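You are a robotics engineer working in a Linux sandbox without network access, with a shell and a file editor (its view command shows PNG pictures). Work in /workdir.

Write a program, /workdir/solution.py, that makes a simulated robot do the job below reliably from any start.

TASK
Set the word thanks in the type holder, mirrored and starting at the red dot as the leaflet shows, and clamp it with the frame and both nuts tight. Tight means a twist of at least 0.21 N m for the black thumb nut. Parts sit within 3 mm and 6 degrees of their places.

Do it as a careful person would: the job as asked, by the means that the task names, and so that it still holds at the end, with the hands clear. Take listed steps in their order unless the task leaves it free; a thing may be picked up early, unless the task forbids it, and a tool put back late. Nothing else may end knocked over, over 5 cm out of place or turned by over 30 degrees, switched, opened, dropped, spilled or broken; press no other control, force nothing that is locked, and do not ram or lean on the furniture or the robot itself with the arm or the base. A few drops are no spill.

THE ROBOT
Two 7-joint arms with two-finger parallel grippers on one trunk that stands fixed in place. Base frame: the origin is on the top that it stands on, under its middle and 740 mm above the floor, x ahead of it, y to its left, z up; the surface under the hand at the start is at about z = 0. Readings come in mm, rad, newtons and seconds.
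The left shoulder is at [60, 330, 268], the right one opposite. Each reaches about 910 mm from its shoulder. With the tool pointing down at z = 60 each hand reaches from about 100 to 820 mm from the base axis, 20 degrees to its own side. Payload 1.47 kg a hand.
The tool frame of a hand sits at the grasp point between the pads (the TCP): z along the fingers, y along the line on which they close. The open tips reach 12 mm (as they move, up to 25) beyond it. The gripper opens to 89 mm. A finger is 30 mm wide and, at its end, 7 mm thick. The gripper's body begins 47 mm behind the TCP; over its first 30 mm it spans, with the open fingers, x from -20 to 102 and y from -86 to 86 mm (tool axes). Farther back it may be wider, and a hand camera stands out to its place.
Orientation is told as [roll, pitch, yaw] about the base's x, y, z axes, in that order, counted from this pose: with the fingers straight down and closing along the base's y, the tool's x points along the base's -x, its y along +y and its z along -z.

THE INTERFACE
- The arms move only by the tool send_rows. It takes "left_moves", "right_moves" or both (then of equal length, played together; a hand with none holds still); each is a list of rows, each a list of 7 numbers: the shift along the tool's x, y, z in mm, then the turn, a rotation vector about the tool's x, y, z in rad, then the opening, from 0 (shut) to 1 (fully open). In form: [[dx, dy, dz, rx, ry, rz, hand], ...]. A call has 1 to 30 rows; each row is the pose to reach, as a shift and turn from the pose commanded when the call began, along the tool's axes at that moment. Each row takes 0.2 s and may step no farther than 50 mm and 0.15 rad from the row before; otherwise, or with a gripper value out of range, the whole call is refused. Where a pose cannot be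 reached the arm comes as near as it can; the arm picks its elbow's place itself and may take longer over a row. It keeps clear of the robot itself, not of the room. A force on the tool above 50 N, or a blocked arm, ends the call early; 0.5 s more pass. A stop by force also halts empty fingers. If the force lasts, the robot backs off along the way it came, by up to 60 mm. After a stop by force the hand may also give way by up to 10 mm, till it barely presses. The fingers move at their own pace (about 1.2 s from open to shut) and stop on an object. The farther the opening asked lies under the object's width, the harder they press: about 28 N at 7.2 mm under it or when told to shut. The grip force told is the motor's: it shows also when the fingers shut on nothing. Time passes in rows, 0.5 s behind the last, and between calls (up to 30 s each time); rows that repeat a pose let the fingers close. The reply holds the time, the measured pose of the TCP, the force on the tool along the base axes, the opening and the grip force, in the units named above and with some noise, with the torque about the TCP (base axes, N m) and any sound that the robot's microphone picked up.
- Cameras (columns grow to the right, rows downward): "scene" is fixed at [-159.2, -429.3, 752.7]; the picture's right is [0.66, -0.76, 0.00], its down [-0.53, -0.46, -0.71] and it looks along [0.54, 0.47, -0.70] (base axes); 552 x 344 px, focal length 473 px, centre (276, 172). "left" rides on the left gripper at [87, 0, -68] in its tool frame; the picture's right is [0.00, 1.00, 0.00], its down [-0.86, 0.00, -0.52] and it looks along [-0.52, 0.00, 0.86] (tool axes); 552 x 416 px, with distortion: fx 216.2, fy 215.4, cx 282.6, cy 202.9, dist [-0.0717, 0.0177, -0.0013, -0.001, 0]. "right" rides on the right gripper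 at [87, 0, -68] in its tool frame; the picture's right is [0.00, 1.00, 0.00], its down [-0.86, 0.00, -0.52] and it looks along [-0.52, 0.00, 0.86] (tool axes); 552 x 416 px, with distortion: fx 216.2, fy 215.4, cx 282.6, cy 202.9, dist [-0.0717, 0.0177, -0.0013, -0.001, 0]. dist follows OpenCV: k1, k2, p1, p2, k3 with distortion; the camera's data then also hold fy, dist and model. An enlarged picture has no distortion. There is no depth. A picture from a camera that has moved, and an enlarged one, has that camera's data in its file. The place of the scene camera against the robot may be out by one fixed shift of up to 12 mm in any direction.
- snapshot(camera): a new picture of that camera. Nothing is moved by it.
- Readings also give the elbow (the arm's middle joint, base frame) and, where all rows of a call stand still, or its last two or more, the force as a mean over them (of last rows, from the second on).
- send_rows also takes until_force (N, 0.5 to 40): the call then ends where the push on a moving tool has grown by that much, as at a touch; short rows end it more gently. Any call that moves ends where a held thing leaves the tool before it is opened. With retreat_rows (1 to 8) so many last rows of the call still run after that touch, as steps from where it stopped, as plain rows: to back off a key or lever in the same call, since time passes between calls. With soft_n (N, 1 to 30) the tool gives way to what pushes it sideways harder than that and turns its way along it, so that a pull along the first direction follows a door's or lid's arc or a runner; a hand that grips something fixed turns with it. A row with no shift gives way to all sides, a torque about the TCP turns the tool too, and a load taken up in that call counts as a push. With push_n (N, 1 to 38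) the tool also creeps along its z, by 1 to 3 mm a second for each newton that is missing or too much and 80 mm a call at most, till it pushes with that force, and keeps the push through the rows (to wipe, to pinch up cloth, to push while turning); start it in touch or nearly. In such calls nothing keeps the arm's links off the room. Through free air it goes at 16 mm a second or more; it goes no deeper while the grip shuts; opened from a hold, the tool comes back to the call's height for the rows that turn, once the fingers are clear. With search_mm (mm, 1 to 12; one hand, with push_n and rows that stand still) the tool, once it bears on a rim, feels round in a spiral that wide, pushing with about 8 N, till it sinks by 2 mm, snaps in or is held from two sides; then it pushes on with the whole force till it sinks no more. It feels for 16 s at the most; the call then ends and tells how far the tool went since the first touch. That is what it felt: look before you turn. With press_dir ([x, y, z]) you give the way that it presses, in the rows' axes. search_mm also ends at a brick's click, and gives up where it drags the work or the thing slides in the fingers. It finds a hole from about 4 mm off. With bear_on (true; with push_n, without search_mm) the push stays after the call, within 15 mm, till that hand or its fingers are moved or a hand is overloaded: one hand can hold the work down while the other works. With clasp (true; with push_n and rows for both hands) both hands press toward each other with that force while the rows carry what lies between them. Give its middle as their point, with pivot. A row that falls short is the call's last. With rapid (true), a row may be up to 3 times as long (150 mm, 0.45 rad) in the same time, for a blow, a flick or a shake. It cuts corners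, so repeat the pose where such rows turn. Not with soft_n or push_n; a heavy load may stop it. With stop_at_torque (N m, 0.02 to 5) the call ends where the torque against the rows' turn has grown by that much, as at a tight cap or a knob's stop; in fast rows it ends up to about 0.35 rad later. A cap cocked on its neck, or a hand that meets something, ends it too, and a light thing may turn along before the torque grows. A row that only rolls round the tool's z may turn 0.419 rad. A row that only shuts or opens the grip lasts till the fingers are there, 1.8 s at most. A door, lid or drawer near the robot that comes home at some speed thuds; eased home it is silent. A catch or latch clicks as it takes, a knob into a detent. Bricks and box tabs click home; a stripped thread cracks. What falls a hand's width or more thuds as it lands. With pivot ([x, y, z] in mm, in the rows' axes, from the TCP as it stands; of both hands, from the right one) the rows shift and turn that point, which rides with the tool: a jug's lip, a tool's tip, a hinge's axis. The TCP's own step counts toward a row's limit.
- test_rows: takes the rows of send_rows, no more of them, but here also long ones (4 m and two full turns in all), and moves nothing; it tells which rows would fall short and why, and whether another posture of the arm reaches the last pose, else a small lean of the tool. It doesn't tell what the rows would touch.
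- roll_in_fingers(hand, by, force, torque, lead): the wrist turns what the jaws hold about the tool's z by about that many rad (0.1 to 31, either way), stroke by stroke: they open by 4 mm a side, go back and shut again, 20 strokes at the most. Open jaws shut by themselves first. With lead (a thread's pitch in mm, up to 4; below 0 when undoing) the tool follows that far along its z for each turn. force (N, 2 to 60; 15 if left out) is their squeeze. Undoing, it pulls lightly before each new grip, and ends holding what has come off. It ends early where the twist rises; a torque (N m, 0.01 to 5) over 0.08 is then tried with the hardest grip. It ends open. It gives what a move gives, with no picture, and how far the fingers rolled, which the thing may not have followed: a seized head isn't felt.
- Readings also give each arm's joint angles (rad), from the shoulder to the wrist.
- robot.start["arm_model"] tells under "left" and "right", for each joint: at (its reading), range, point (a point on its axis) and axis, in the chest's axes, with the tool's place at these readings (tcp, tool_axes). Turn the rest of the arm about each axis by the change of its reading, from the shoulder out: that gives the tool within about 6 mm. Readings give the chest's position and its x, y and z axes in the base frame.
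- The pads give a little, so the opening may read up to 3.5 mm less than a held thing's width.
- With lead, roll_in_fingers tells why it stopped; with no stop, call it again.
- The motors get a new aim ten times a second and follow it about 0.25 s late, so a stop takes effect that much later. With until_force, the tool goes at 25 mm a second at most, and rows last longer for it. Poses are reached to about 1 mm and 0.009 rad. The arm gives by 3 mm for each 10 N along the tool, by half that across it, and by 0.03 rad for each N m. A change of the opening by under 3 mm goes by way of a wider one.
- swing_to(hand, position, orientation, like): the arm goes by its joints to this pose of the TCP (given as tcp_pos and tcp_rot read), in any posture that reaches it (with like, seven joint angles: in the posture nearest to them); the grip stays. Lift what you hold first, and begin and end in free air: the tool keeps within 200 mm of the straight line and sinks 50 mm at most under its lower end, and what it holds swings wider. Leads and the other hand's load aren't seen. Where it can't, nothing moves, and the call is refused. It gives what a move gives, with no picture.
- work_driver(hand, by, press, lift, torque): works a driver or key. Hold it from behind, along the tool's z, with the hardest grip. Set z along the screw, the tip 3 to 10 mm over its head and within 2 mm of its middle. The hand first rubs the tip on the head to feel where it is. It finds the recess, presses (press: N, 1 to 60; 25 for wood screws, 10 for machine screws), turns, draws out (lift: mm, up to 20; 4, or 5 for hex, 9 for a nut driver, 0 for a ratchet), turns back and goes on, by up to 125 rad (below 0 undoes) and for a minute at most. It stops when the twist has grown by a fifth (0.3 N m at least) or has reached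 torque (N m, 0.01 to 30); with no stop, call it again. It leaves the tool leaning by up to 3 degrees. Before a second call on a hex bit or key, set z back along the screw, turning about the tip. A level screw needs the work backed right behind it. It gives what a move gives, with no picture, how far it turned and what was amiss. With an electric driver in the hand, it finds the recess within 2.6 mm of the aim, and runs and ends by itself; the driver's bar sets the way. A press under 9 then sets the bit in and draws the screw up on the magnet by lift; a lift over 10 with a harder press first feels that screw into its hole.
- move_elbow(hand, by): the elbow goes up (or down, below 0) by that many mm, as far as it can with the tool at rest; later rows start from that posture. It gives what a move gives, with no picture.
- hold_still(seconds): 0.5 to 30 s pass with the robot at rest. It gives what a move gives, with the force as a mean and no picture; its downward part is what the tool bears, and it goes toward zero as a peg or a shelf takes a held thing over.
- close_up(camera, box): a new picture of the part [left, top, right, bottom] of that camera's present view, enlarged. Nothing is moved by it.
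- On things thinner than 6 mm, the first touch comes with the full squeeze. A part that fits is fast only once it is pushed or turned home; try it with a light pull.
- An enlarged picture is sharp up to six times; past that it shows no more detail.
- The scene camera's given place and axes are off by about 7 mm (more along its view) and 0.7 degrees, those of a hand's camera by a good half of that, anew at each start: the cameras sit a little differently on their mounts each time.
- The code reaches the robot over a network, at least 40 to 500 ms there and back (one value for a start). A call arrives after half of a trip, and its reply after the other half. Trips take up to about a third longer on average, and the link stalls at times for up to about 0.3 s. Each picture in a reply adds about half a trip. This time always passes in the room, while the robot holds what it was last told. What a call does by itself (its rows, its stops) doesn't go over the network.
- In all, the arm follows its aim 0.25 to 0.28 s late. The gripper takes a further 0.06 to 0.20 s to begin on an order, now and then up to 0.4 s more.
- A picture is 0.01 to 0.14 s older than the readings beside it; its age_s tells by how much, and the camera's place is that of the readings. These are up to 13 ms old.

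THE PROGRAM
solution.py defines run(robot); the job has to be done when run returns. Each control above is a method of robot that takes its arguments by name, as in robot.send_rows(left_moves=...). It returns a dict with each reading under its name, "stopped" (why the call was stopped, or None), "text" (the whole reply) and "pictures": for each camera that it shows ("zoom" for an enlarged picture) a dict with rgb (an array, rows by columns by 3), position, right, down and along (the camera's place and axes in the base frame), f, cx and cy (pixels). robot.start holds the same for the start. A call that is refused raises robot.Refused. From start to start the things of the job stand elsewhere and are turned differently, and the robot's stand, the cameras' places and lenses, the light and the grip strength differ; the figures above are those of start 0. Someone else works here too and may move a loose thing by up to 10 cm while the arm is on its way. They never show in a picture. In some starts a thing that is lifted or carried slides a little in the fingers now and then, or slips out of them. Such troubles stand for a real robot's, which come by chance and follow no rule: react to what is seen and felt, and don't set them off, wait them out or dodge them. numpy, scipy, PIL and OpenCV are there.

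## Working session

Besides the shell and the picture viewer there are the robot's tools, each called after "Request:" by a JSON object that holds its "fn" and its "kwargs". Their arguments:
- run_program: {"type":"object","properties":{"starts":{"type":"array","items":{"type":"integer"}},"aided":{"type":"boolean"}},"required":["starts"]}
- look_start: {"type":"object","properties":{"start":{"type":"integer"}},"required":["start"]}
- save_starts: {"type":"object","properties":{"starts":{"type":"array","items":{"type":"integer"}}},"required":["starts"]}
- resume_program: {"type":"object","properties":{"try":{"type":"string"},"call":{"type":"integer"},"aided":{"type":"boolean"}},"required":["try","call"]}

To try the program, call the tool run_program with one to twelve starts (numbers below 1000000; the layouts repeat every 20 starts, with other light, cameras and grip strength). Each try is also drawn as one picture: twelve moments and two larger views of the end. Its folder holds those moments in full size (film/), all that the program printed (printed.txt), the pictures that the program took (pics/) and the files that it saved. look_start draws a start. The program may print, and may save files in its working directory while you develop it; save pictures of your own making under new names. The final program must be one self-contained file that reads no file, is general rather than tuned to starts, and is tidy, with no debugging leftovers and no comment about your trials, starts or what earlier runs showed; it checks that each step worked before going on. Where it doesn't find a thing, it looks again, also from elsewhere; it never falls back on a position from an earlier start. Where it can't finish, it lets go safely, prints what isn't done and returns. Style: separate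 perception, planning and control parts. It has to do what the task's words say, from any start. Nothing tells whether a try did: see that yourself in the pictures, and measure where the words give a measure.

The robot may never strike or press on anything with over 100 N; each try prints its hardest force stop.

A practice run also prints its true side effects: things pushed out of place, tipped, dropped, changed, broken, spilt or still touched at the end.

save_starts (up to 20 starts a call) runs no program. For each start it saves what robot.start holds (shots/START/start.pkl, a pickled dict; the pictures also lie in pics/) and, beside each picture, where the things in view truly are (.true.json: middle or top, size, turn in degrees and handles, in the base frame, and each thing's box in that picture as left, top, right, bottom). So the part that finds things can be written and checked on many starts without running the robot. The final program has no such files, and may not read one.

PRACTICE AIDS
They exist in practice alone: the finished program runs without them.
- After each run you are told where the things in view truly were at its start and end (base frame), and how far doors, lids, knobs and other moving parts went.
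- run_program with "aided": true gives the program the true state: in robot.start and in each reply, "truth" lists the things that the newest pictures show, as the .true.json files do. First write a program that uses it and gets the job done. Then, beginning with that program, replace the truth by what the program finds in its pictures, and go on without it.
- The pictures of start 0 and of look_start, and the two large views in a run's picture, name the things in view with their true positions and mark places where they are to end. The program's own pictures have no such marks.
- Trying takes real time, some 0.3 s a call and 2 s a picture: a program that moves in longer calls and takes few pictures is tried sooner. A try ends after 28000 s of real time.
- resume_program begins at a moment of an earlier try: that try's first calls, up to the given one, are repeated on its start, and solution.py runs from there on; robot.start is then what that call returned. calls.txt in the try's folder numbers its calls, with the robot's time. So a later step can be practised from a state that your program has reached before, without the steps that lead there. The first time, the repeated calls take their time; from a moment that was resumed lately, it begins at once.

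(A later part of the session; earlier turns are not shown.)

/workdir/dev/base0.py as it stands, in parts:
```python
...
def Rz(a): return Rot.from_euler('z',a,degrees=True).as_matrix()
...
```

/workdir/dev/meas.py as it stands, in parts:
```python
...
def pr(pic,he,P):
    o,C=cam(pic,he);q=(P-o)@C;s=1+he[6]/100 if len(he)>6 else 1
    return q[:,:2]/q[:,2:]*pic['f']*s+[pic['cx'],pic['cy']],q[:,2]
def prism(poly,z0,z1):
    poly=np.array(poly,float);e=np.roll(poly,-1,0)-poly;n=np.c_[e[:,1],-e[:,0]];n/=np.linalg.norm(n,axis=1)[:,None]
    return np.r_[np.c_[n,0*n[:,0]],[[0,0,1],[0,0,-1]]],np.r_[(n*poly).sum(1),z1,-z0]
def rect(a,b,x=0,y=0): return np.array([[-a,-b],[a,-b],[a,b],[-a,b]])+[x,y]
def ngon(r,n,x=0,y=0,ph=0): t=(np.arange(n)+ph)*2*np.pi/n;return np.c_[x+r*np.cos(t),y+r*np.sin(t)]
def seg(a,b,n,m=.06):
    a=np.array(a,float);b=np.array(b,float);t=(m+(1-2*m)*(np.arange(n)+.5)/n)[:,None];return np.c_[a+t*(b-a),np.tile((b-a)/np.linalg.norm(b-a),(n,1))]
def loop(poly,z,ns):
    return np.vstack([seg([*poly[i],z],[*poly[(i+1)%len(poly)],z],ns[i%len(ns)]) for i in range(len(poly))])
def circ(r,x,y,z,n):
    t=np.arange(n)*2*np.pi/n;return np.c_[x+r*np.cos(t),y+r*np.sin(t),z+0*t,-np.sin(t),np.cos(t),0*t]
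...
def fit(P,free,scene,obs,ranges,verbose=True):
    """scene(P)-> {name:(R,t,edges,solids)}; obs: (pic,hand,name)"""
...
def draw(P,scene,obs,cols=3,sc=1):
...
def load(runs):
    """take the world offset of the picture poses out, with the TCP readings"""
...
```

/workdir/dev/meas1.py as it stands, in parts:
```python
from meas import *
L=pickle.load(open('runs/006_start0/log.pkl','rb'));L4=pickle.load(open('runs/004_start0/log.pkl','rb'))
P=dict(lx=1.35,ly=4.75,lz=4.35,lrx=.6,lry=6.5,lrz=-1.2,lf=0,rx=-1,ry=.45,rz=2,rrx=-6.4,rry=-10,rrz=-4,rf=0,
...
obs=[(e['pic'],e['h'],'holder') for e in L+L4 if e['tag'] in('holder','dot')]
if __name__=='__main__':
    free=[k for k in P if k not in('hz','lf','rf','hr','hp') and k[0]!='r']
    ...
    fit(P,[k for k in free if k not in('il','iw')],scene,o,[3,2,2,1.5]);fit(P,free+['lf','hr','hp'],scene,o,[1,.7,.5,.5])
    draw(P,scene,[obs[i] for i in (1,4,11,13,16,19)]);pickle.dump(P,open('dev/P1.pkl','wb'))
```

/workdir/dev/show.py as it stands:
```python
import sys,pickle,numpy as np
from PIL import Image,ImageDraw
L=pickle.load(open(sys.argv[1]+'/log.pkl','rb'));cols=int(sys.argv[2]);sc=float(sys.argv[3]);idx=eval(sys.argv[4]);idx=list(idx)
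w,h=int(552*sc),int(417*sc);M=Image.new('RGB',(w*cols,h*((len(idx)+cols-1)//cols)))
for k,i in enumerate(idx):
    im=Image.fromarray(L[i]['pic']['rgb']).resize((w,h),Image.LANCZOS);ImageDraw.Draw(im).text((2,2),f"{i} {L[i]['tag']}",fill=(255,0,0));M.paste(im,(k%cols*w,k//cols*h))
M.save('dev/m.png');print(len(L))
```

View /workdir/dev/m.png

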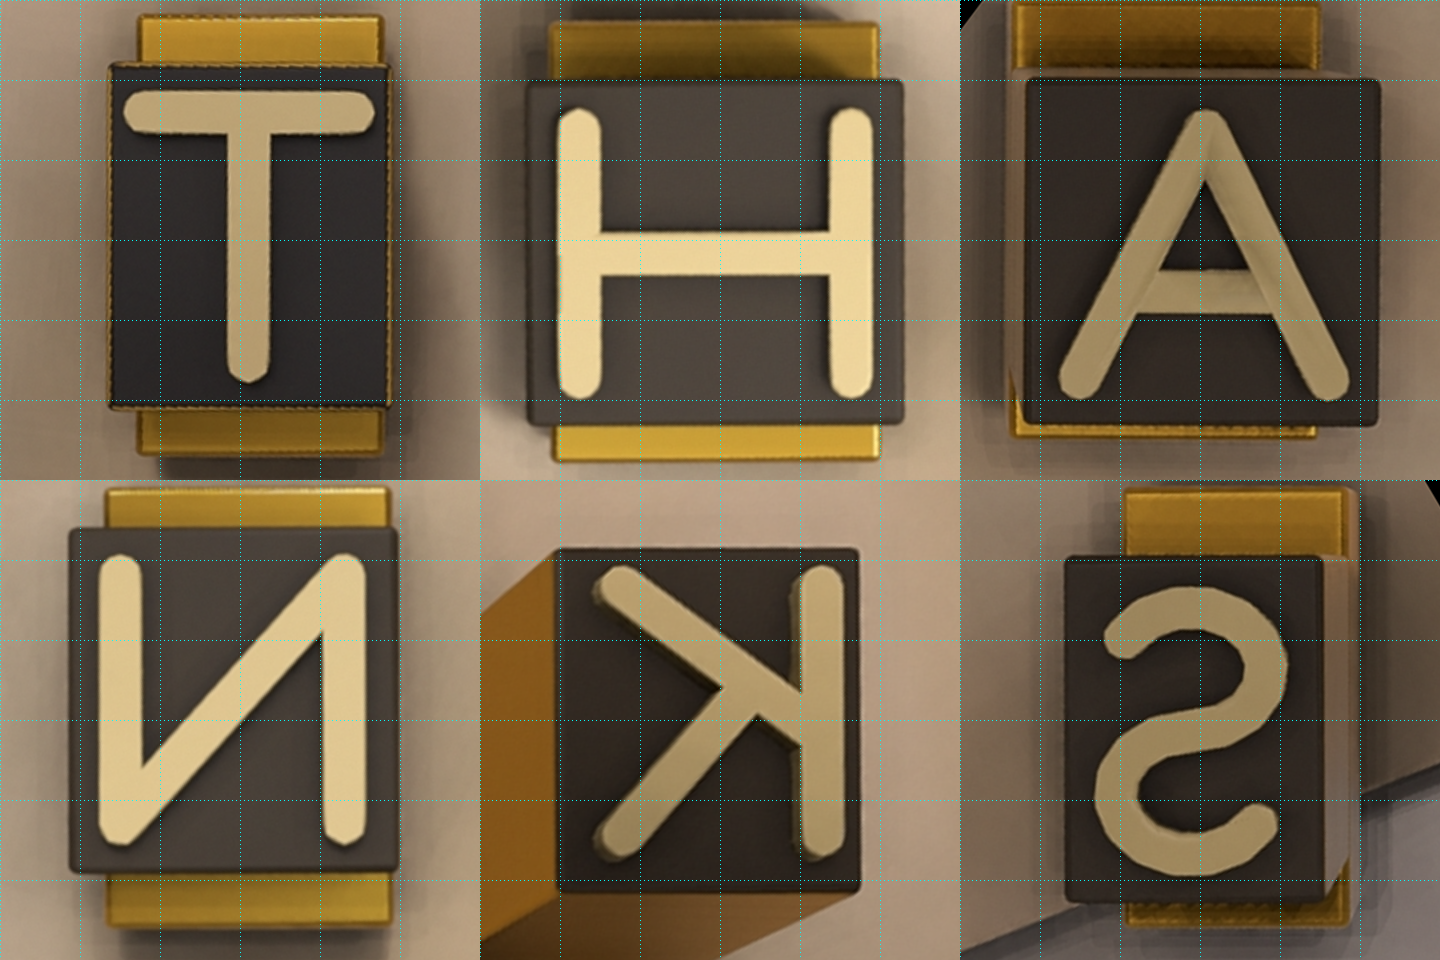

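```bash
cd /workdir; cat > dev/meas3.py <<'E'
from meas import *
import meas1
L=load(['runs/006_start0','runs/004_start0'])
P=pickle.load(open('dev/P1.pkl','rb'));P.update(hx=322.1,hy=4.3,hz=7.4,lf=0,hr=0,hp=0)
pos=dict(t=(357.5,155,7,18),h=(266,-174,129,24),a=(288,215,137,22),n=(330.5,-202,18,21),k=(421,245,-11,20),s=(220.5,236.5,-110,16))
for k,v in pos.items(): P.update({k+'X':v[0],k+'Y':v[1],k+'A':v[2],k+'W':v[3]})
P.update(bd=11,fd=16,fz=12,tz=33,gz=34,sw=1.35,gh=7.8,gt=6.5,gH=8.5,ga=7.8,gab=-2.3,gn=7,gk=6.3,gk1=-1.3,gk2=.36,bz0=8,FX=447,FY=8,FA=-88.4,FZ=23,Fl=118,Fw=22,Wl=62,Ww=12,Fh=100,Fr=4,NX=398,NY=-148,NA=16,Nr=14,Nz=14,Nh=3.5)
Sp=[(-4.1,5.9),(-2.3,7.3),(0,7.75),(2.4,7.25),(4.1,5.8),(4.7,3.8),(3.95,1.8),(2,.45)]
for i,p in enumerate(Sp):P['S%dx'%i],P['S%dy'%i]=p
def strokes(P):
    g=type('o',(),P);h=g.gh;S=[(P['S%dx'%i],P['S%dy'%i]) for i in range(8)];ab=g.ga*(h-g.gab)/2/h
    return dict(t=[[(-g.gt,h),(g.gt,h)],[(0,h),(0,-h)]],h=[[(-g.gH,-h),(-g.gH,h)],[(g.gH,-h),(g.gH,h)],[(-g.gH,0),(g.gH,0)]],a=[[(-g.ga,-h),(0,h),(g.ga,-h)],[(-ab,g.gab),(ab,g.gab)]],
      n=[[(-g.gn,h),(-g.gn,-h),(g.gn,h),(g.gn,-h)]],k=[[(g.gk,h),(g.gk,-h)],[(g.gk,g.gk1),(-g.gk,h)],[(g.gk*(1-2*g.gk2),g.gk1+(h-g.gk1)*g.gk2),(-g.gk,-h)]],s=[S+[(-x,-y) for x,y in S[::-1]]])
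KEEP={}
def outline(k,st,sw,z):
    sg=[(np.array(a),np.array(b)) for l in st for a,b in zip(l,l[1:])];E=[]
    for a,b in sg:
        d=(b-a)/np.linalg.norm(b-a);n=np.array([-d[1],d[0]])*sw
        for s in(-1,1):E.append(seg([*(a+s*n),z],[*(b+s*n),z],2 if k=='s' else 12,0))
    E=np.vstack(E)
    if k not in KEEP:
        KEEP[k]=np.min([np.linalg.norm(E[:,:2]-a-np.clip((E[:,:2]-a)@(b-a)/((b-a)@(b-a)),0,1)[:,None]*(b-a),axis=1) for a,b in sg],0)>sw-.1
    return E[KEEP[k]]
def boxe(a,b,z0,z1,n=10): return [loop(rect(a,b),z1,[n])]+[seg([*p,z0],[*p,z1],n) for p in rect(a,b)]
def scene(P):
    g=type('o',(),P);S=meas1.scene(P);st=strokes(P)
    for k in pos:
        w=P[k+'W']/2
        S[k]=(Rz(P[k+'A']),np.array([P[k+'X'],P[k+'Y'],g.bz0]),np.vstack([outline(k,st[k],g.sw,g.gz)]+boxe(w,g.bd,g.fz,g.tz)+boxe(w,g.fd,0,g.fz,6)+[loop(rect(w,g.fd),.2,[6])]),[prism(rect(w,g.bd),0,g.tz),prism(rect(w,g.fd),0,g.fz)])
    S['frame']=(Rz(g.FA),np.array([g.FX,g.FY,g.FZ]),np.vstack([loop(rect(g.Fl,g.Fw),0,[80,20]),loop(rect(g.Wl,g.Ww),0,[40,12])]+[circ(g.Fr,s*g.Fh,0,0,16) for s in(-1,1)]),[])
    S['1']=(Rz(g.NA),np.array([g.NX,g.NY,8]),np.vstack([loop(ngon(g.Nr,12),g.Nz,[5]),circ(g.Nh,0,0,g.Nz,16)]+[seg([*p,3],[*p,13],3) for p in ngon(g.Nr,12)]),[prism(ngon(g.Nr,12),0,g.Nz)])
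    return S
if __name__=='__main__':
    obs=[(e['pic'],e['h'],e['tag'].replace('dot','holder')) for e in L if e['tag']!='fingers']
    for k in pos: fit(P,[k+'X',k+'Y',k+'A'],scene,[o for o in obs if o[2]==k],[1.5,1,.7],False)
    fit(P,'FX FY FA Fl Fw Wl Ww Fr'.split(),scene,[o for o in obs if o[2]=='frame'],[2,1,.7])
    fit(P,'NX NY NA Nr Nh'.split(),scene,[o for o in obs if o[2]=='1'],[2,1,1,.7])
    free=[k for k in P if k not in meas1.P and k[0]!='S']+[h+k for h in 'lr' for k in('x','y','z','rx','ry','rz')]
    fit(P,free,scene,[o for o in obs if o[2]!='holder'],[1,.6,.4])
    fit(P,[k for k in meas1.P if k[0] not in 'lr' and k!='hz'],scene,[o for o in obs if o[2]=='holder'],[1,.6])
    fit(P,free+['hx','hy','hz','hyaw'],scene,obs,[.6,.4])
    pickle.dump(P,open('dev/P2.pkl','wb'))
    draw(P,scene,[obs[i] for i in (42,47,49,60,31,64)])
E
time python3 dev/meas3.py
```

```text
left [ -1.609   0.548  -0.63   -1.601   0.211  -0.388  86.534   0.035 -67.68    0.292   0.355   0.046] [0.143 0.152 0.202 0.168 0.126 0.16 ]
right [  1.068  -0.169  -0.62   -1.804   0.438  -0.336  86.55   -0.031 -67.685  -0.27    0.81   -0.042] [0.146 0.189 0.235 0.133 0.169 0.168]
1457 med 0.126 {'FX': 447.13, 'FY': 7.82, 'FA': -88.38, 'Fl': 117.57, 'Fw': 21.77, 'Wl': 61.4, 'Ww': 12.13, 'Fr': 3.74}
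253 med 0.161 {'NX': 397.56, 'NY': -147.01, 'NA': 17.49, 'Nr': 13.79, 'Nh': 3.13}
4489 med 0.074 {'tX': 356.77, 'tY': 156.35, 'tA': 6.69, 'tW': 17.73, 'hX': 302.7, 'hY': -173.38, 'hA': 129.36, 'hW': 23.32, 'aX': 287.35, 'aY': 213.94, 'aA': 136.14, 'aW': 22.26, 'nX': 330.78, 'nY': -165.95, 'nA': 18.03, 'nW': 20.69, 'kX': 421.3, 'kY': 245.95, 'kA': -10.48, 'kW': 19.34, 'sX': 219.77, 'sY': 236.01, 'sA': -110.11, 'sW': 16.21, 'bd': 10.89, 'fd': 15.8, 'fz': 12.12, 'tz': 33.62, 'gz': 35.1, 'sw': 1.39, 'gh': 7.73, 'gt': 17.77, 'gH': 8.49, 'ga': 7.71, 'gab': -2.37, 'gn': 6.98, 'gk': 6.26, 'gk1': -1.46, 'gk2': 0.35, 'bz0': 7.91, 'FX': 446.69, 'FY': 8.65, 'FA': -88.33, 'FZ': 22.88, 'Fl': 117.78, 'Fw': 21.78, 'Wl': 61.41, 'Ww': 12.12, 'Fh': 99.95, 'Fr': 3.68, 'NX': 398.16, 'NY': -111.14, 'NA': 16.48, 'Nr': 13.99, 'Nz': 13.41, 'Nh': 3.23, 'lx': 2.5, 'ly': 3.83, 'lz': 3.35, 'lrx': -5.64, 'lry': 4.63, 'lrz': -4.36, 'rx': 33.45, 'ry': 2.05, 'rz': 1.33, 'rrx': -0.76, 'rry': -1.17, 'rrz': -1.28}
7454 med 0.269 {'hx': 322.17, 'hy': 4.66, 'hyaw': -88.55, 'hr': 0.41, 'hp': -0.08, 'pl': 118.93, 'pw': 29.01, 'pt': 12.53, 'wl': 67.38, 'ww': 21.36, 'wz': 20.37, 'il': 63.67, 'iw': 18.26, 'sx': 100.06, 'br': 11.51, 'bz': 24.71, 'sr': 1.91, 'sz': 43.43, 'dx': 52.38, 'dy': -27.79, 'dr': 1.87, 'dz': 11.58}
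11931 med 0.133 {'tX': 356.98, 'tY': 155.93, 'tA': 6.6, 'tW': 17.75, 'hX': 302.52, 'hY': -173.85, 'hA': 129.22, 'hW': 23.16, 'aX': 287.81, 'aY': 214.16, 'aA': 136.21, 'aW': 22.25, 'nX': 331.24, 'nY': -166.14, 'nA': 18.06, 'nW': 20.66, 'kX': 421.53, 'kY': 245.55, 'kA': -10.51, 'kW': 19.33, 'sX': 220.19, 'sY': 236.26, 'sA': -110.06, 'sW': 16.23, 'bd': 10.9, 'fd': 15.82, 'fz': 12.12, 'tz': 33.69, 'gz': 35.19, 'sw': 1.39, 'gh': 7.72, 'gt': 83347.05, 'gH': 8.47, 'ga': 7.66, 'gab': -2.4, 'gn': 6.97, 'gk': 6.26, 'gk1': -1.39, 'gk2': 0.35, 'bz0': 8.01, 'FX': 446.79, 'FY': 8.17, 'FA': -88.36, 'FZ': 22.9, 'Fl': 117.91, 'Fw': 21.78, 'Wl': 61.46, 'Ww': 12.13, 'Fh': 100.03, 'Fr': 3.65, 'NX': 398.56, 'NY': -111.33, 'NA': 16.03, 'Nr': 13.99, 'Nz': 13.56, 'Nh': 3.24, 'lx': 2.19, 'ly': 4.41, 'lz': 3.32, 'lrx': -3.37, 'lry': 3.85, 'lrz': -4.31, 'rx': 33.27, 'ry': 3.21, 'rz': 1.59, 'rrx': 4.07, 'rry': -1.23, 'rrz': -0.9, 'hx': 322.23, 'hy': 4.49, 'hz': 7.56, 'hyaw': -88.56}
real	0m57.756s
user	1m6.582s
sys	0m0.616s
```

View /workdir/dev/m.png

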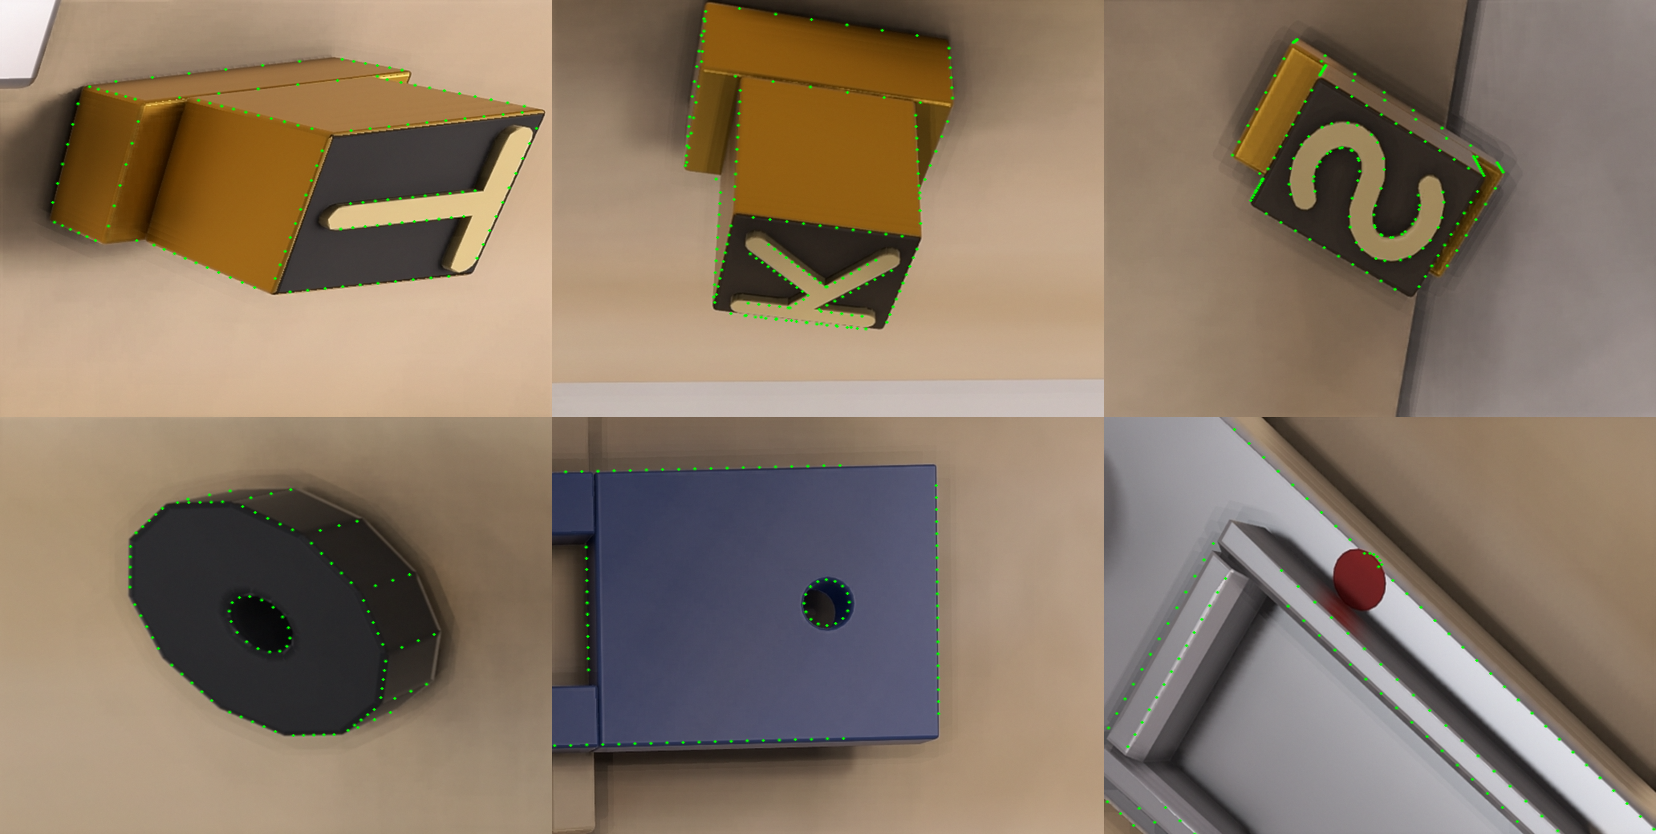

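```bash
cd /workdir; mkdir -p src
cat > src/a_base.py <<'E'
"""Sets the word THANKS in a type holder and clamps it with the frame and two thumb nuts.

Perception fits edge models of the parts to enlarged pictures of the hand cameras.
Planning picks views, grips and paths that the arms reach and that touch nothing else.
Control moves the hands by sight and touch and checks each step before the next one.
Lengths are in mm, forces in N; poses are 4 x 4 matrices in the base frame.
"""
import itertools
from dataclasses import dataclass

import cv2
import numpy as np
from scipy.spatial.transform import Rotation


# ======================================================================================
# Rigid motions
# ======================================================================================

def rigid(axes=np.eye(3), origin=(0, 0, 0)):
    pose = np.eye(4)
    pose[:3, :3], pose[:3, 3] = axes, origin
    return pose


def shift(x=0.0, y=0.0, z=0.0):
    return rigid(origin=(x, y, z))


def spin(vector):
    """The rotation matrix of a rotation vector."""
    return cv2.Rodrigues(np.asarray(vector, float))[0]


def turn(axis, degrees):
    return rigid(spin(np.radians(degrees) * np.eye(3)["xyz".index(axis)]))


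def inverse(pose):
    return rigid(pose[:3, :3].T, -pose[:3, :3].T @ pose[:3, 3])


def moved(pose, points):
    return np.asarray(points, float) @ pose[:3, :3].T + pose[:3, 3]


def from_step(step):
    """The pose of six numbers: a shift and a rotation vector."""
    return rigid(spin(step[3:]), step[:3])


def to_step(pose):
    return np.r_[pose[:3, 3], Rotation.from_matrix(pose[:3, :3]).as_rotvec()]


def between(first, second, share):
    return first @ from_step(share * to_step(inverse(first) @ second))


def length(vectors):
    return np.linalg.norm(vectors, axis=-1)


def unit(vectors):
    return vectors / (length(vectors)[..., None] + 1e-12)


def angle(first, second):
    return np.degrees(np.arccos(np.clip(np.dot(first, second), -1, 1)))


def swing(first, second):
    """The shortest rotation vector that turns one direction into another."""
    return unit(np.cross(first, second)) * np.radians(angle(first, second))


def apart(first, second):
    """The distance (mm) and the angle (degrees) between two poses."""
    step = to_step(inverse(first) @ second)
    return length(step[:3]), np.degrees(length(step[3:]))


UP = np.array([0.0, 0.0, 1.0])
DOWN = turn("y", 180)  # the tool's axes at orientation zero


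def tilt(pose):
    return angle(pose[:3, 2], UP)
E
cat > src/d_arm.py <<'E'


# ======================================================================================
# Planning: the arms
# ======================================================================================

class Arm:
    """The kinematics of one arm in its elbow-up posture."""

    FREE_JOINTS = [0, 1, 3, 4, 5, 6]
    INNER_RADIUS = 330  # paths bend round the shoulder so that the elbow need not fold up

    def __init__(self, model, chest):
        self.zero = np.array(model["at"])
        self.points = moved(chest, model["point"])
        self.axes = unit(np.array(model["axis"]) @ chest[:3, :3].T)
        self.tool = chest @ rigid(np.transpose(model["tool_axes"]), model["tcp"])
        self.shoulder = self.points[0]

    def forward(self, joints):
        """The tool's pose, and each joint's place and axis."""
        axes, origin = np.eye(3), np.zeros(3)
        places, directions = np.empty((7, 3)), np.empty((7, 3))
        for i, (point, axis) in enumerate(zip(self.points, self.axes)):
            places[i], directions[i] = axes @ point + origin, axes @ axis
            axes = axes @ spin(axis * (joints[i] - self.zero[i]))
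            origin = places[i] - axes @ point
        return rigid(axes, origin) @ self.tool, places, directions

    def first_guess(self, goal):
        reach = moved(goal, (0, 0, -250)) - self.shoulder
        joints = np.array([np.arctan2(reach[1], reach[0]) * self.axes[0, 2], 0, 0, 2, 0, 1.2, 0])
        pose, _, directions = self.forward(joints)
        joints[6] = np.arctan2(np.cross(pose[:3, 0], goal[:3, 0]) @ directions[6],
                               pose[:3, 0] @ goal[:3, 0])
        return joints

    def solve(self, goal, near=None):
        """Joint angles that reach a pose, or None."""
        joints = self.first_guess(goal) if near is None else near.copy()
        for _ in range(40):
            pose, places, directions = self.forward(joints)
            twist = cv2.Rodrigues(goal[:3, :3] @ pose[:3, :3].T)[0].ravel()
            error = np.r_[(goal[:3, 3] - pose[:3, 3]) / 300, twist]
            if length(error) < 0.004:
                if near is None:
                    joints[[4, 6]] = (joints[[4, 6]] + np.pi) % (2 * np.pi) - np.pi
                return joints
            slopes = np.c_[np.cross(directions, pose[:3, 3] - places) / 300, directions]
            slopes = slopes[self.FREE_JOINTS]
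            step = np.linalg.solve(slopes @ slopes.T + 1e-3 * np.eye(6), slopes @ error)
            joints[self.FREE_JOINTS] += step * min(1, 0.35 / abs(step).max())
        return None

    def strain(self, goal):
        """0 for an easy posture, rising toward the joints' ends; infinite out of reach."""
        joints = self.solve(goal)
        if joints is None:
            return np.inf
        excess = np.array([(joints[3] - 2.7) / 0.4, (0.9 - joints[3]) / 0.4,
                           (abs(joints[4]) - 1.2) / 1.2, (0.45 - abs(joints[5])) / 0.35,
                           (abs(joints[6]) - 2.3) / 0.6]).clip(0)
        return np.inf if excess.max() > 1 else float(excess @ excess)

    def path(self, start, goal, wrist):
        """Poses from start to goal; the tool turns the way round that the last joint allows."""
        def lean_and_yaw(pose):
            lean = swing(-UP, pose[:3, 2])
            level = spin(-lean) @ pose[:3, :3] @ DOWN[:3, :3]
            return lean, np.arctan2(level[1, 0], level[0, 0])

        (lean0, yaw0), (lean1, yaw1) = lean_and_yaw(start), lean_and_yaw(goal)
        inner = min(self.INNER_RADIUS, *(length((p[:3, 3] - self.shoulder)[:2]) for p in (start, goal)))

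        def poses(sweep):
            for share in np.linspace(0, 1, 13)[1:]:
                place = (1 - share) * start[:3, 3] + share * goal[:3, 3] - self.shoulder
                place[:2] *= max(1, inner / length(place[:2]))
                axes = spin((1 - share) * lean0 + share * lean1) @ spin(UP * (yaw0 + share * sweep))
                yield rigid(axes, place + self.shoulder) @ DOWN

        sweep = (yaw1 - yaw0 + np.pi) % (2 * np.pi) - np.pi
        joints = self.solve(goal)
        if joints is not None:
            sense = np.sign(self.forward(joints)[2][6, 2])
            for pose in list(poses(sweep))[-2::-1] + [start]:
                earlier = self.solve(pose, joints)
                joints = joints if earlier is None else earlier
            sweep += sense * 2 * np.pi * round((joints[6] - wrist) / (2 * np.pi))
        return list(poses(sweep))
E
cat > dev/x_collect.py <<'E'

import pickle
MOUNT=rigid(np.array([[0,1,0],[-.8556,0,-.5176],[-.5176,0,.8556]]).T,(86.6,0,-67.8));MOUNT=from_step(to_step(MOUNT))
LOG=[]
class H:
    def __init__(s,robot,h):
        s.r=robot;s.h=h;s.last=robot.start;s.cmd=s.pose();s.g=1
        s.arm=Arm(robot.start['arm_model'][h],rigid(np.transpose(robot.start['chest axes']),robot.start['chest position']))
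    def pose(s): return rigid(Rotation.from_euler('xyz',s.last[s.h+'_tcp_rot']).as_matrix(),s.last[s.h+'_tcp_pos'])@DOWN
    def go(s,goal):
        P=[];c=s.cmd
        for p in (s.arm.path(s.cmd,goal,s.last[s.h+'_joint angles'][6]) if apart(goal,s.cmd)[0]>1 else [goal]):
            d,a=apart(c,p);n=int(max(1,np.ceil(d/40),np.ceil(a/8)));P+=[between(c,p,(i+1)/n) for i in range(n)];c=p
        for i in range(0,len(P),30):
            s.last=s.r.send_rows(**{s.h+'_moves':[[*map(float,to_step(inverse(s.cmd)@p)),s.g] for p in P[i:i+30]]});s.cmd=P[i:i+30][-1]
            if s.last['stopped'] or 'out of reach' in s.last['text']: print('TROUBLE',s.last['stopped'],[l for l in s.last['text'].split('\n') if 'reach' in l]);s.cmd=s.pose();return
        q=s.arm.solve(goal)
        print(s.h,s.last[s.h+'_joint angles'],None if q is None else q.round(2),file=F)
    def shot(s,P,w,tag,box=None):
        if box is None:
            q=moved(inverse(s.pose()@MOUNT),P);x=q[:2]/q[2];r=x@x;u,v=x*(1-.0717*r+.0177*r*r)*216+[282.6,202.9];hh=w*.755
            box=[int(max(0,u-w/2)),int(max(0,v-hh/2)),int(min(552,u+w/2)),int(min(416,v+hh/2))]
        z=s.r.close_up(camera=s.h,box=box)['pictures']['zoom'];r=s.r.hold_still(seconds=.5)
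        LOG.append(dict(tag=tag,h=s.h,pic=z,p=r[s.h+'_tcp_pos'],rot=r[s.h+'_tcp_rot'],gap=r[s.h+'_finger_gap'],box=box))
F=open('joints.txt','w')
def T(robot,name):
    t=[t for t in robot.start['truth'] if name in t['name']][0];return np.array(t['centre'])
def run(robot):
    L,R=H(robot,'left'),H(robot,'right')
    for a,sg in ((L,1),(R,-1)): a.go(shift(360,sg*340,280)@turn('z',sg*90)@DOWN)
    r=robot.move_elbow(hand='right',by=200);print(r['right_joint angles'],r['right_elbow'],r['right_tcp_pos'],r['text'][-200:]);R.last=r
    rng=np.random.default_rng(0)
    for a,sg,name,tag in ((L,1,'letter t','t'),(R,-1,'letter t','t')):
        P=T(robot,name)
        for yaw in np.linspace(10,230,10):
            while 1:
                Rt=turn('z',sg*yaw)@turn('y',rng.uniform(-5,25))@turn('x',rng.uniform(-12,12))@DOWN
                d=unit(np.array([rng.uniform(-.8,.8),rng.uniform(-.7,.05),1]))*rng.uniform(140,260)
                g=shift(*(P-moved(Rt@MOUNT,d)))@Rt
                if g[2,3]>80 and a.arm.strain(g)<.05 and max(g[0,3],(g@MOUNT)[0,3]-40)<T(robot,'frame')[0]: break
            a.go(g);a.shot(P,92,tag)
        a.go(shift(360,sg*200,130)@turn('z',sg*90)@DOWN)
        for g in (1,.75,.5,.25,0):
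            a.g=g;a.go(a.cmd);robot.hold_still(seconds=.5)
            if g>.3:
                for y in (-1,1): a.shot(moved(a.cmd,(5,y*(g*44.5+5),2)),170,'fingers')
            else: a.shot(moved(a.cmd,(5,0,6)),160,'fingers')
        a.g=1;a.go(shift(360,sg*340,280)@turn('z',sg*90)@DOWN)
    pickle.dump(LOG,open('log.pkl','wb'));F.close()
E
cat src/a_base.py src/d_arm.py dev/x_collect.py > solution.py
python3 - <<'E'
import pickle,numpy as np
exec(open('src/a_base.py').read())
for s in range(0,20,3):
    d=pickle.load(open(f'shots/{s}/start.pkl','rb'))
    for h in ('left','right'):
        p=d['pictures'][h];print(s,h,(p['position']-d[h+'_tcp_pos']).round(1),p['along'],p['f'],p['cx'],p['cy'],p['dist'],d['arm_model'][h]['point'][0])
E
```

```text
0 left [-85.   -0.9  68.2] [ 0.5175  0.0018 -0.8556] 216.2 282.6 202.9 [-0.0717  0.0177 -0.0013 -0.001   0.    ] [60.0, 330.0, 0.0]
0 right [-87.8   0.   68.3] [ 0.5181  0.0018 -0.8554] 216.2 282.6 202.9 [-0.0717  0.0177 -0.0013 -0.001   0.    ] [60.0, -330.0, 0.0]
3 left [-85.    0.6  68.5] [ 5.167e-01 -1.000e-04 -8.562e-01] 216.2 282.6 202.9 [-0.0717  0.0177 -0.0013 -0.001   0.    ] [60.0, 330.0, 0.0]
3 right [-87.2  -1.1  68.5] [ 5.167e-01 -3.000e-04 -8.561e-01] 216.2 282.6 202.9 [-0.0717  0.0177 -0.0013 -0.001   0.    ] [60.0, -330.0, 0.0]
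6 left [-86.5  -1.3  67.9] [ 0.5169 -0.0009 -0.8561] 216.2 282.6 202.9 [-0.0717  0.0177 -0.0013 -0.001   0.    ] [60.0, 330.0, 0.0]
6 right [-87.3   0.3  68.1] [ 0.5176 -0.0016 -0.8556] 216.2 282.6 202.9 [-0.0717  0.0177 -0.0013 -0.001   0.    ] [60.0, -330.0, 0.0]
9 left [-85.3  -1.4  68.7] [ 5.186e-01 -6.000e-04 -8.550e-01] 216.2 282.6 202.9 [-0.0717  0.0177 -0.0013 -0.001   0.    ] [60.0, 330.0, 0.0]
9 right [-87.8   0.3  68.4] [ 5.184e-01 -4.000e-04 -8.551e-01] 216.2 282.6 202.9 [-0.0717  0.0177 -0.0013 -0.001   0.    ] [60.0, -330.0, 0.0]
12 left [-84.7   0.5  68.5] [ 0.5181  0.0009 -0.8554] 216.2 282.6 202.9 [-0.0717  0.0177 -0.0013 -0.001   0.    ] [60.0, 330.0, 0.0]
12 right [-87.7  -1.   68.5] [ 0.5184  0.0009 -0.8551] 216.2 282.6 202.9 [-0.0717  0.0177 -0.0013 -0.001   0.    ] [60.0, -330.0, 0.0]
15 left [-85.2   1.3  68.4] [ 5.172e-01  6.000e-04 -8.558e-01] 216.2 282.6 202.9 [-0.0717  0.0177 -0.0013 -0.001   0.    ] [60.0, 330.0, 0.0]
15 right [-86.7  -1.4  68.3] [ 5.176e-01  1.000e-04 -8.557e-01] 216.2 282.6 202.9 [-0.0717  0.0177 -0.0013 -0.001   0.    ] [60.0, -330.0, 0.0]
18 left [-87.9  -0.3  68. ] [ 0.5175  0.001  -0.8557] 216.2 282.6 202.9 [-0.0717  0.0177 -0.0013 -0.001   0.    ] [60.0, 330.0, 0.0]
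18 right [-85.9   0.7  68.2] [ 5.172e-01  8.000e-04 -8.558e-01] 216.2 282.6 202.9 [-0.0717  0.0177 -0.0013 -0.001   0.    ] [60.0, -330.0, 0.0]
```

Request:
{"fn": "run_program", "kwargs": {"starts": [0,6], "aided": true}}

```text
start 0: the program ran to its end; ended at 198 s after 119 calls; force stops 0; side effects: none; picture: runs/007_start0/film.png
truly, at the start (base frame, mm): type holder middle [322.0, 4.0, 30.0], turned -88.0 degrees; letter t type middle [357.0, 155.0, 25.0], turned 7.0 degrees; letter h type middle [266.0, -173.0, 25.0], turned 129.0 degrees; letter a type middle [288.0, 214.0, 25.0], turned 137.0 degrees; letter n type middle [331.0, -203.0, 25.0], turned 18.0 degrees; letter k type middle [422.0, 245.0, 25.0], turned -11.0 degrees; letter s type middle [221.0, 236.0, 25.0], turned -110.0 degrees; blue clamp frame middle [447.0, 8.0, 21.0], turned -88.0 degrees; black thumb nut middle [398.0, -148.0, 15.0], turned 16.0 degrees; black thumb nut middle [408.0, -269.0, 15.0], turned -13.0 degrees; type project board middle [362.0, 5.0, 9.0], turned -88.0 degrees; leaflet middle [639.0, -3.0, 133.0], turned -90.0 degrees
truly, at the end (base frame, mm): type holder middle [322.0, 4.0, 30.0], turned -88.0 degrees; letter t type middle [357.0, 155.0, 25.0], turned 7.0 degrees; letter h type middle [266.0, -173.0, 25.0], turned 129.0 degrees; letter a type middle [288.0, 214.0, 25.0], turned 137.0 degrees; letter n type middle [331.0, -203.0, 25.0], turned 18.0 degrees; letter k type middle [422.0, 245.0, 25.0], turned -11.0 degrees; letter s type middle [221.0, 236.0, 25.0], turned -110.0 degrees; blue clamp frame middle [447.0, 8.0, 21.0], turned -88.0 degrees; black thumb nut middle [398.0, -148.0, 15.0], turned 16.0 degrees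; black thumb nut middle [408.0, -269.0, 15.0], turned -13.0 degrees; type project board middle [362.0, 5.0, 9.0], turned -88.0 degrees; leaflet middle [639.0, -3.0, 133.0], turned -90.0 degrees
[0.206, -0.63, -0.185, 2.44, -0.113, 1.325, -1.491] [-66.8, -367.5, 535.3] [360.4, -339.9, 280.0] 
right_elbow: [-66.8, -367.5, 535.3]
right hand out of reach, approached as far as the arm can: row 1
chest position: [-0.0, 0.1, 267.9]
chest axes: [[1.0, 0.0, 0.0], [0.0, 1.0, 0.0], [0.0, 0.0, 1.0]]
TROUBLE None ['right hand out of reach, approached as far as the arm can: row 3 (row 3: the arm would meet the other arm; short by 11.0 mm and 0.035 rad)']
TROUBLE None ['right hand out of reach, approached as far as the arm can: row 1 (row 1: the arm would meet the other arm; short by 9.0 mm and 0.035 rad)']
TROUBLE None ['right hand out of reach, approached as far as the arm can: row 1 (row 1: the arm would meet the other arm; short by 25.0 mm and 0.087 rad)']

start 6: the program ran to its end; ended at 153 s after 119 calls; force stops 0; side effects: none; picture: runs/007_start6/film.png
truly, at the start (base frame, mm): type holder middle [244.0, 63.0, 30.0], turned 105.0 degrees; letter t type middle [345.0, 127.0, 25.0], turned -102.0 degrees; letter h type middle [144.0, -124.0, 12.0], turned -9.0 degrees; letter a type middle [189.0, 241.0, 25.0], turned 134.0 degrees; letter n type middle [273.0, -252.0, 25.0], turned 76.0 degrees; letter k type middle [375.0, 299.0, 25.0], turned 38.0 degrees; letter s type middle [308.0, 311.0, 25.0], turned -174.0 degrees; blue clamp frame middle [405.0, 40.0, 21.0], turned -90.0 degrees; black thumb nut middle [350.0, -58.0, 15.0], turned 90.0 degrees; black thumb nut middle [338.0, -179.0, 15.0], turned 148.0 degrees; type project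 board middle [320.0, 40.0, 9.0], turned -90.0 degrees; leaflet middle [585.0, 40.0, 133.0], turned -90.0 degrees
truly, at the end (base frame, mm): type holder middle [244.0, 63.0, 30.0], turned 105.0 degrees; letter t type middle [345.0, 127.0, 25.0], turned -102.0 degrees; letter h type middle [144.0, -124.0, 12.0], turned -9.0 degrees; letter a type middle [189.0, 241.0, 25.0], turned 134.0 degrees; letter n type middle [273.0, -252.0, 25.0], turned 76.0 degrees; letter k type middle [375.0, 299.0, 25.0], turned 38.0 degrees; letter s type middle [308.0, 311.0, 25.0], turned -174.0 degrees; blue clamp frame middle [405.0, 40.0, 21.0], turned -90.0 degrees; black thumb nut middle [350.0, -58.0, 15.0], turned 90.0 degrees; black thumb nut middle [338.0, -179.0, 15.0], turned 148.0 degrees; type project board middle [320.0, 40.0, 9.0], turned -90.0 degrees; leaflet middle [585.0, 40.0, 133.0], turned -90.0 degrees
[0.307, -0.609, -0.188, 2.416, -0.178, 1.347, -1.478] [-58.8, -378.0, 535.8] [363.2, -325.5, 282.7]  [-58.8, -378.0, 535.8]
right hand out of reach, approached as far as the arm can: row 1
chest position: [0.0, 0.2, 268.2]
chest axes: [[1.0, 0.0, -0.0001], [0.0, 1.0, -0.0004], [0.0001, 0.0004, 1.0]]
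```

```bash
cd /workdir; head -14 runs/007_start6/joints.txt; cat > dev/meas4.py <<'E'
from meas import *
import meas3
out={}
for run,t in (('runs/007_start0',(357,155.5,6.7)),('runs/007_start6',(345,127,-102))):
    L=load([run]);P=pickle.load(open('dev/P2.pkl','rb'));P.update(gt=6.5,tX=t[0],tY=t[1],tA=t[2])
    def scene(P):
        g=type('o',(),P);w=P['tW']/2
        return {'t':(Rz(g.tA),np.array([g.tX,g.tY,g.bz0]),np.vstack([meas3.outline('t',meas3.strokes(P)['t'],g.sw,g.gz)]+meas3.boxe(w,g.bd,g.fz,g.tz)+meas3.boxe(w,g.fd,0,g.fz,6)+[loop(rect(w,g.fd),.2,[6])]),[prism(rect(w,g.bd),0,g.tz),prism(rect(w,g.fd),0,g.fz)])}
    for h in ('left','right'):
        D=[e for e in L if e['h']==h and e['tag']=='t'];U=[]
        for e in D:
            im=e['pic']['rgb'].astype(float);m=((im[...,0]<125)&(im[...,0]-im[...,2]<.3*im[...,0])&(im[...,0]<.6*np.median(im[...,0]))).astype(np.uint8);m=cv2.morphologyEx(m,cv2.MORPH_OPEN,np.ones((3,3)))
            n,l,st,c=cv2.connectedComponentsWithStats(m);k=1+np.argmax(st[1:,4]*(np.linalg.norm(c[1:]-[276,208],axis=1)<170));hull=cv2.convexHull(cv2.findNonZero((l==k).astype(np.uint8)));M=cv2.moments(hull);U.append([M['m10']/M['m00'],M['m01']/M['m00']])
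        s=least_squares(lambda x:np.r_[np.hstack([pr(e['pic'],x,np.array([[t[0],t[1],42]]))[0][0]-u for e,u in zip(D,U)]),x*.2],np.zeros(6),loss='cauchy',f_scale=4)
        ks=[h[0]+k for k in('x','y','z','rx','ry','rz')];P.update(zip(ks,s.x));obs=[(e['pic'],h,'t') for e in D]
        fit(P,ks+['tX','tY','tA','bz0'],scene,obs,[1.5,1,.6,.4,.4]);out[run,h]=np.array([P[k] for k in ks])
        Q=dict(P);fit(Q,ks+['tX','tY','tA','bz0',h[0]+'f'],scene,obs,[.4])
pickle.dump(out,open('dev/he.pkl','wb'))
E
python3 dev/meas4.py;python3 dev/show.py runs/007_start6 4 0.7 "range(10,18)"
```

```text
left [0.487, -0.681, -0.4, 2.431, -0.25, 1.36, -1.346] [-0.03 -0.62  0.    2.44 -0.    1.32 -1.6 ]
right [0.78, -0.719, -0.536, 2.398, -0.401, 1.431, -1.237] [-0.03 -0.62  0.    2.44 -0.    1.32 -1.6 ]
left [1.115, -0.346, -0.478, 2.613, -0.159, 0.681, -2.208] [ 0.64 -0.31  0.    2.62  0.09  0.68 -2.39]
left [1.1, -0.052, -0.576, 2.368, 0.126, 1.087, -2.107] [ 0.52 -0.05  0.    2.37  0.15  1.09 -2.13]
left [0.995, -0.208, -0.635, 2.567, 0.253, 0.806, -1.923] [ 0.36 -0.16  0.    2.55  0.41  0.85 -2.04]
left [0.618, -0.569, -0.539, 2.786, -0.089, 0.654, -1.475] [ 0.11 -0.49  0.    2.77  0.37  0.69 -1.82]
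left [0.759, -0.208, -0.503, 2.705, 0.19, 0.527, -1.164] [ 0.28 -0.18  0.    2.7   0.38  0.55 -1.3 ]
left [0.747, -0.197, -0.33, 2.66, 0.192, 0.609, -0.578] [ 0.42 -0.18  0.    2.65  0.3   0.63 -0.66]
left [0.843, -0.08, 0.079, 2.552, -0.002, 0.768, 0.513] [ 0.92 -0.08  0.    2.55 -0.01  0.77  0.52]
left [0.834, -0.07, 0.267, 2.506, -0.55, 0.723, 1.56] [ 1.1  -0.07  0.    2.51 -0.58  0.73  1.58]
left [0.88, -0.578, 0.007, 2.609, -0.012, 1.093, 1.339] [ 0.88 -0.58  0.    2.61 -0.01  1.09  1.34]
left [0.67, -0.314, 0.086, 2.623, -0.194, 1.065, 1.759] [ 0.76 -0.32  0.    2.63 -0.22  1.07  1.78]
left [0.974, -0.4, -0.578, 2.681, -0.295, 0.82, -0.937] [ 0.41 -0.34  0.    2.69 -0.    0.79 -1.16]
left [0.976, -0.398, -0.578, 2.679, -0.295, 0.82, -0.935] [ 0.41 -0.34  0.    2.69 -0.    0.79 -1.16]
left [ -1.609   0.548  -0.63   -1.601   0.211  -0.388  86.534   0.035 -67.68    0.292   0.355   0.046] [0.143 0.152 0.202 0.168 0.126 0.16 ]
right [  1.068  -0.169  -0.62   -1.804   0.438  -0.336  86.55   -0.031 -67.685  -0.27    0.81   -0.042] [0.146 0.189 0.235 0.133 0.169 0.168]
left [ -1.722   0.578  -0.001  -1.349   0.243  -0.233  86.491   0.099 -68.21   -0.292   0.437   0.254] [0.113 0.136 0.15  0.12  0.104 0.156]
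right [  0.883  -0.088   0.727  -1.959   0.475  -0.602  86.657  -0.015 -68.444  -0.072   0.383   0.415] [0.084 0.133 0.16  0.104 0.077 0.129]
1512 med 0.088 {'lx': 1.72, 'ly': 3.67, 'lz': 4.09, 'lrx': -5.18, 'lry': 2.54, 'lrz': -3.1, 'tX': 356.97, 'tY': 155.37, 'tA': 7.1, 'bz0': 7.71}
1512 med 0.086 {'lx': 1.7, 'ly': 3.62, 'lz': 4.14, 'lrx': -5.41, 'lry': 2.55, 'lrz': -2.95, 'tX': 356.98, 'tY': 155.38, 'tA': 7.09, 'bz0': 7.69, 'lf': -0.03}
1499 med 0.106 {'rx': -3.75, 'ry': 2.43, 'rz': 1.59, 'rrx': 1.18, 'rry': 1.17, 'rrz': -0.49, 'tX': 356.93, 'tY': 155.25, 'tA': 6.68, 'bz0': 8.12}
1502 med 0.107 {'rx': -3.69, 'ry': 2.32, 'rz': 2.26, 'rrx': 0.68, 'rry': 0.89, 'rrz': -0.61, 'tX': 356.93, 'tY': 155.22, 'tA': 6.67, 'bz0': 8.0, 'rf': -0.35}
left [ -0.642   1.703  -0.03    1.022  -0.533  -0.268  86.969  -0.004 -68.301   0.171   0.777   0.253] [0.102 0.221 0.187 0.189 0.114 0.228]
right [  0.806  -0.097  -0.392   0.888  -0.389   0.357  86.73   -0.13  -67.959   0.127   0.417  -0.289] [0.133 0.195 0.185 0.157 0.162 0.253]
1469 med 0.089 {'lx': -0.55, 'ly': 5.56, 'lz': -0.89, 'lrx': -0.31, 'lry': 0.31, 'lrz': 7.21, 'tX': 344.98, 'tY': 127.37, 'tA': -102.04, 'bz0': 8.66}
1472 med 0.082 {'lx': -0.57, 'ly': 5.45, 'lz': -0.67, 'lrx': -0.91, 'lry': 0.44, 'lrz': 7.25, 'tX': 344.98, 'tY': 127.37, 'tA': -102.05, 'bz0': 8.62, 'lf': -0.14}
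1335 med 0.115 {'rx': 2.82, 'ry': 0.41, 'rz': -3.12, 'rrx': 1.78, 'rry': 1.81, 'rrz': 0.26, 'tX': 344.68, 'tY': 126.97, 'tA': -102.07, 'bz0': 6.59}
1317 med 0.101 {'rx': 2.74, 'ry': 0.2, 'rz': -2.38, 'rrx': 0.77, 'rry': 2.32, 'rrz': 0.4, 'tX': 344.69, 'tY': 126.97, 'tA': -102.12, 'bz0': 6.52, 'rf': -0.42}
36
```

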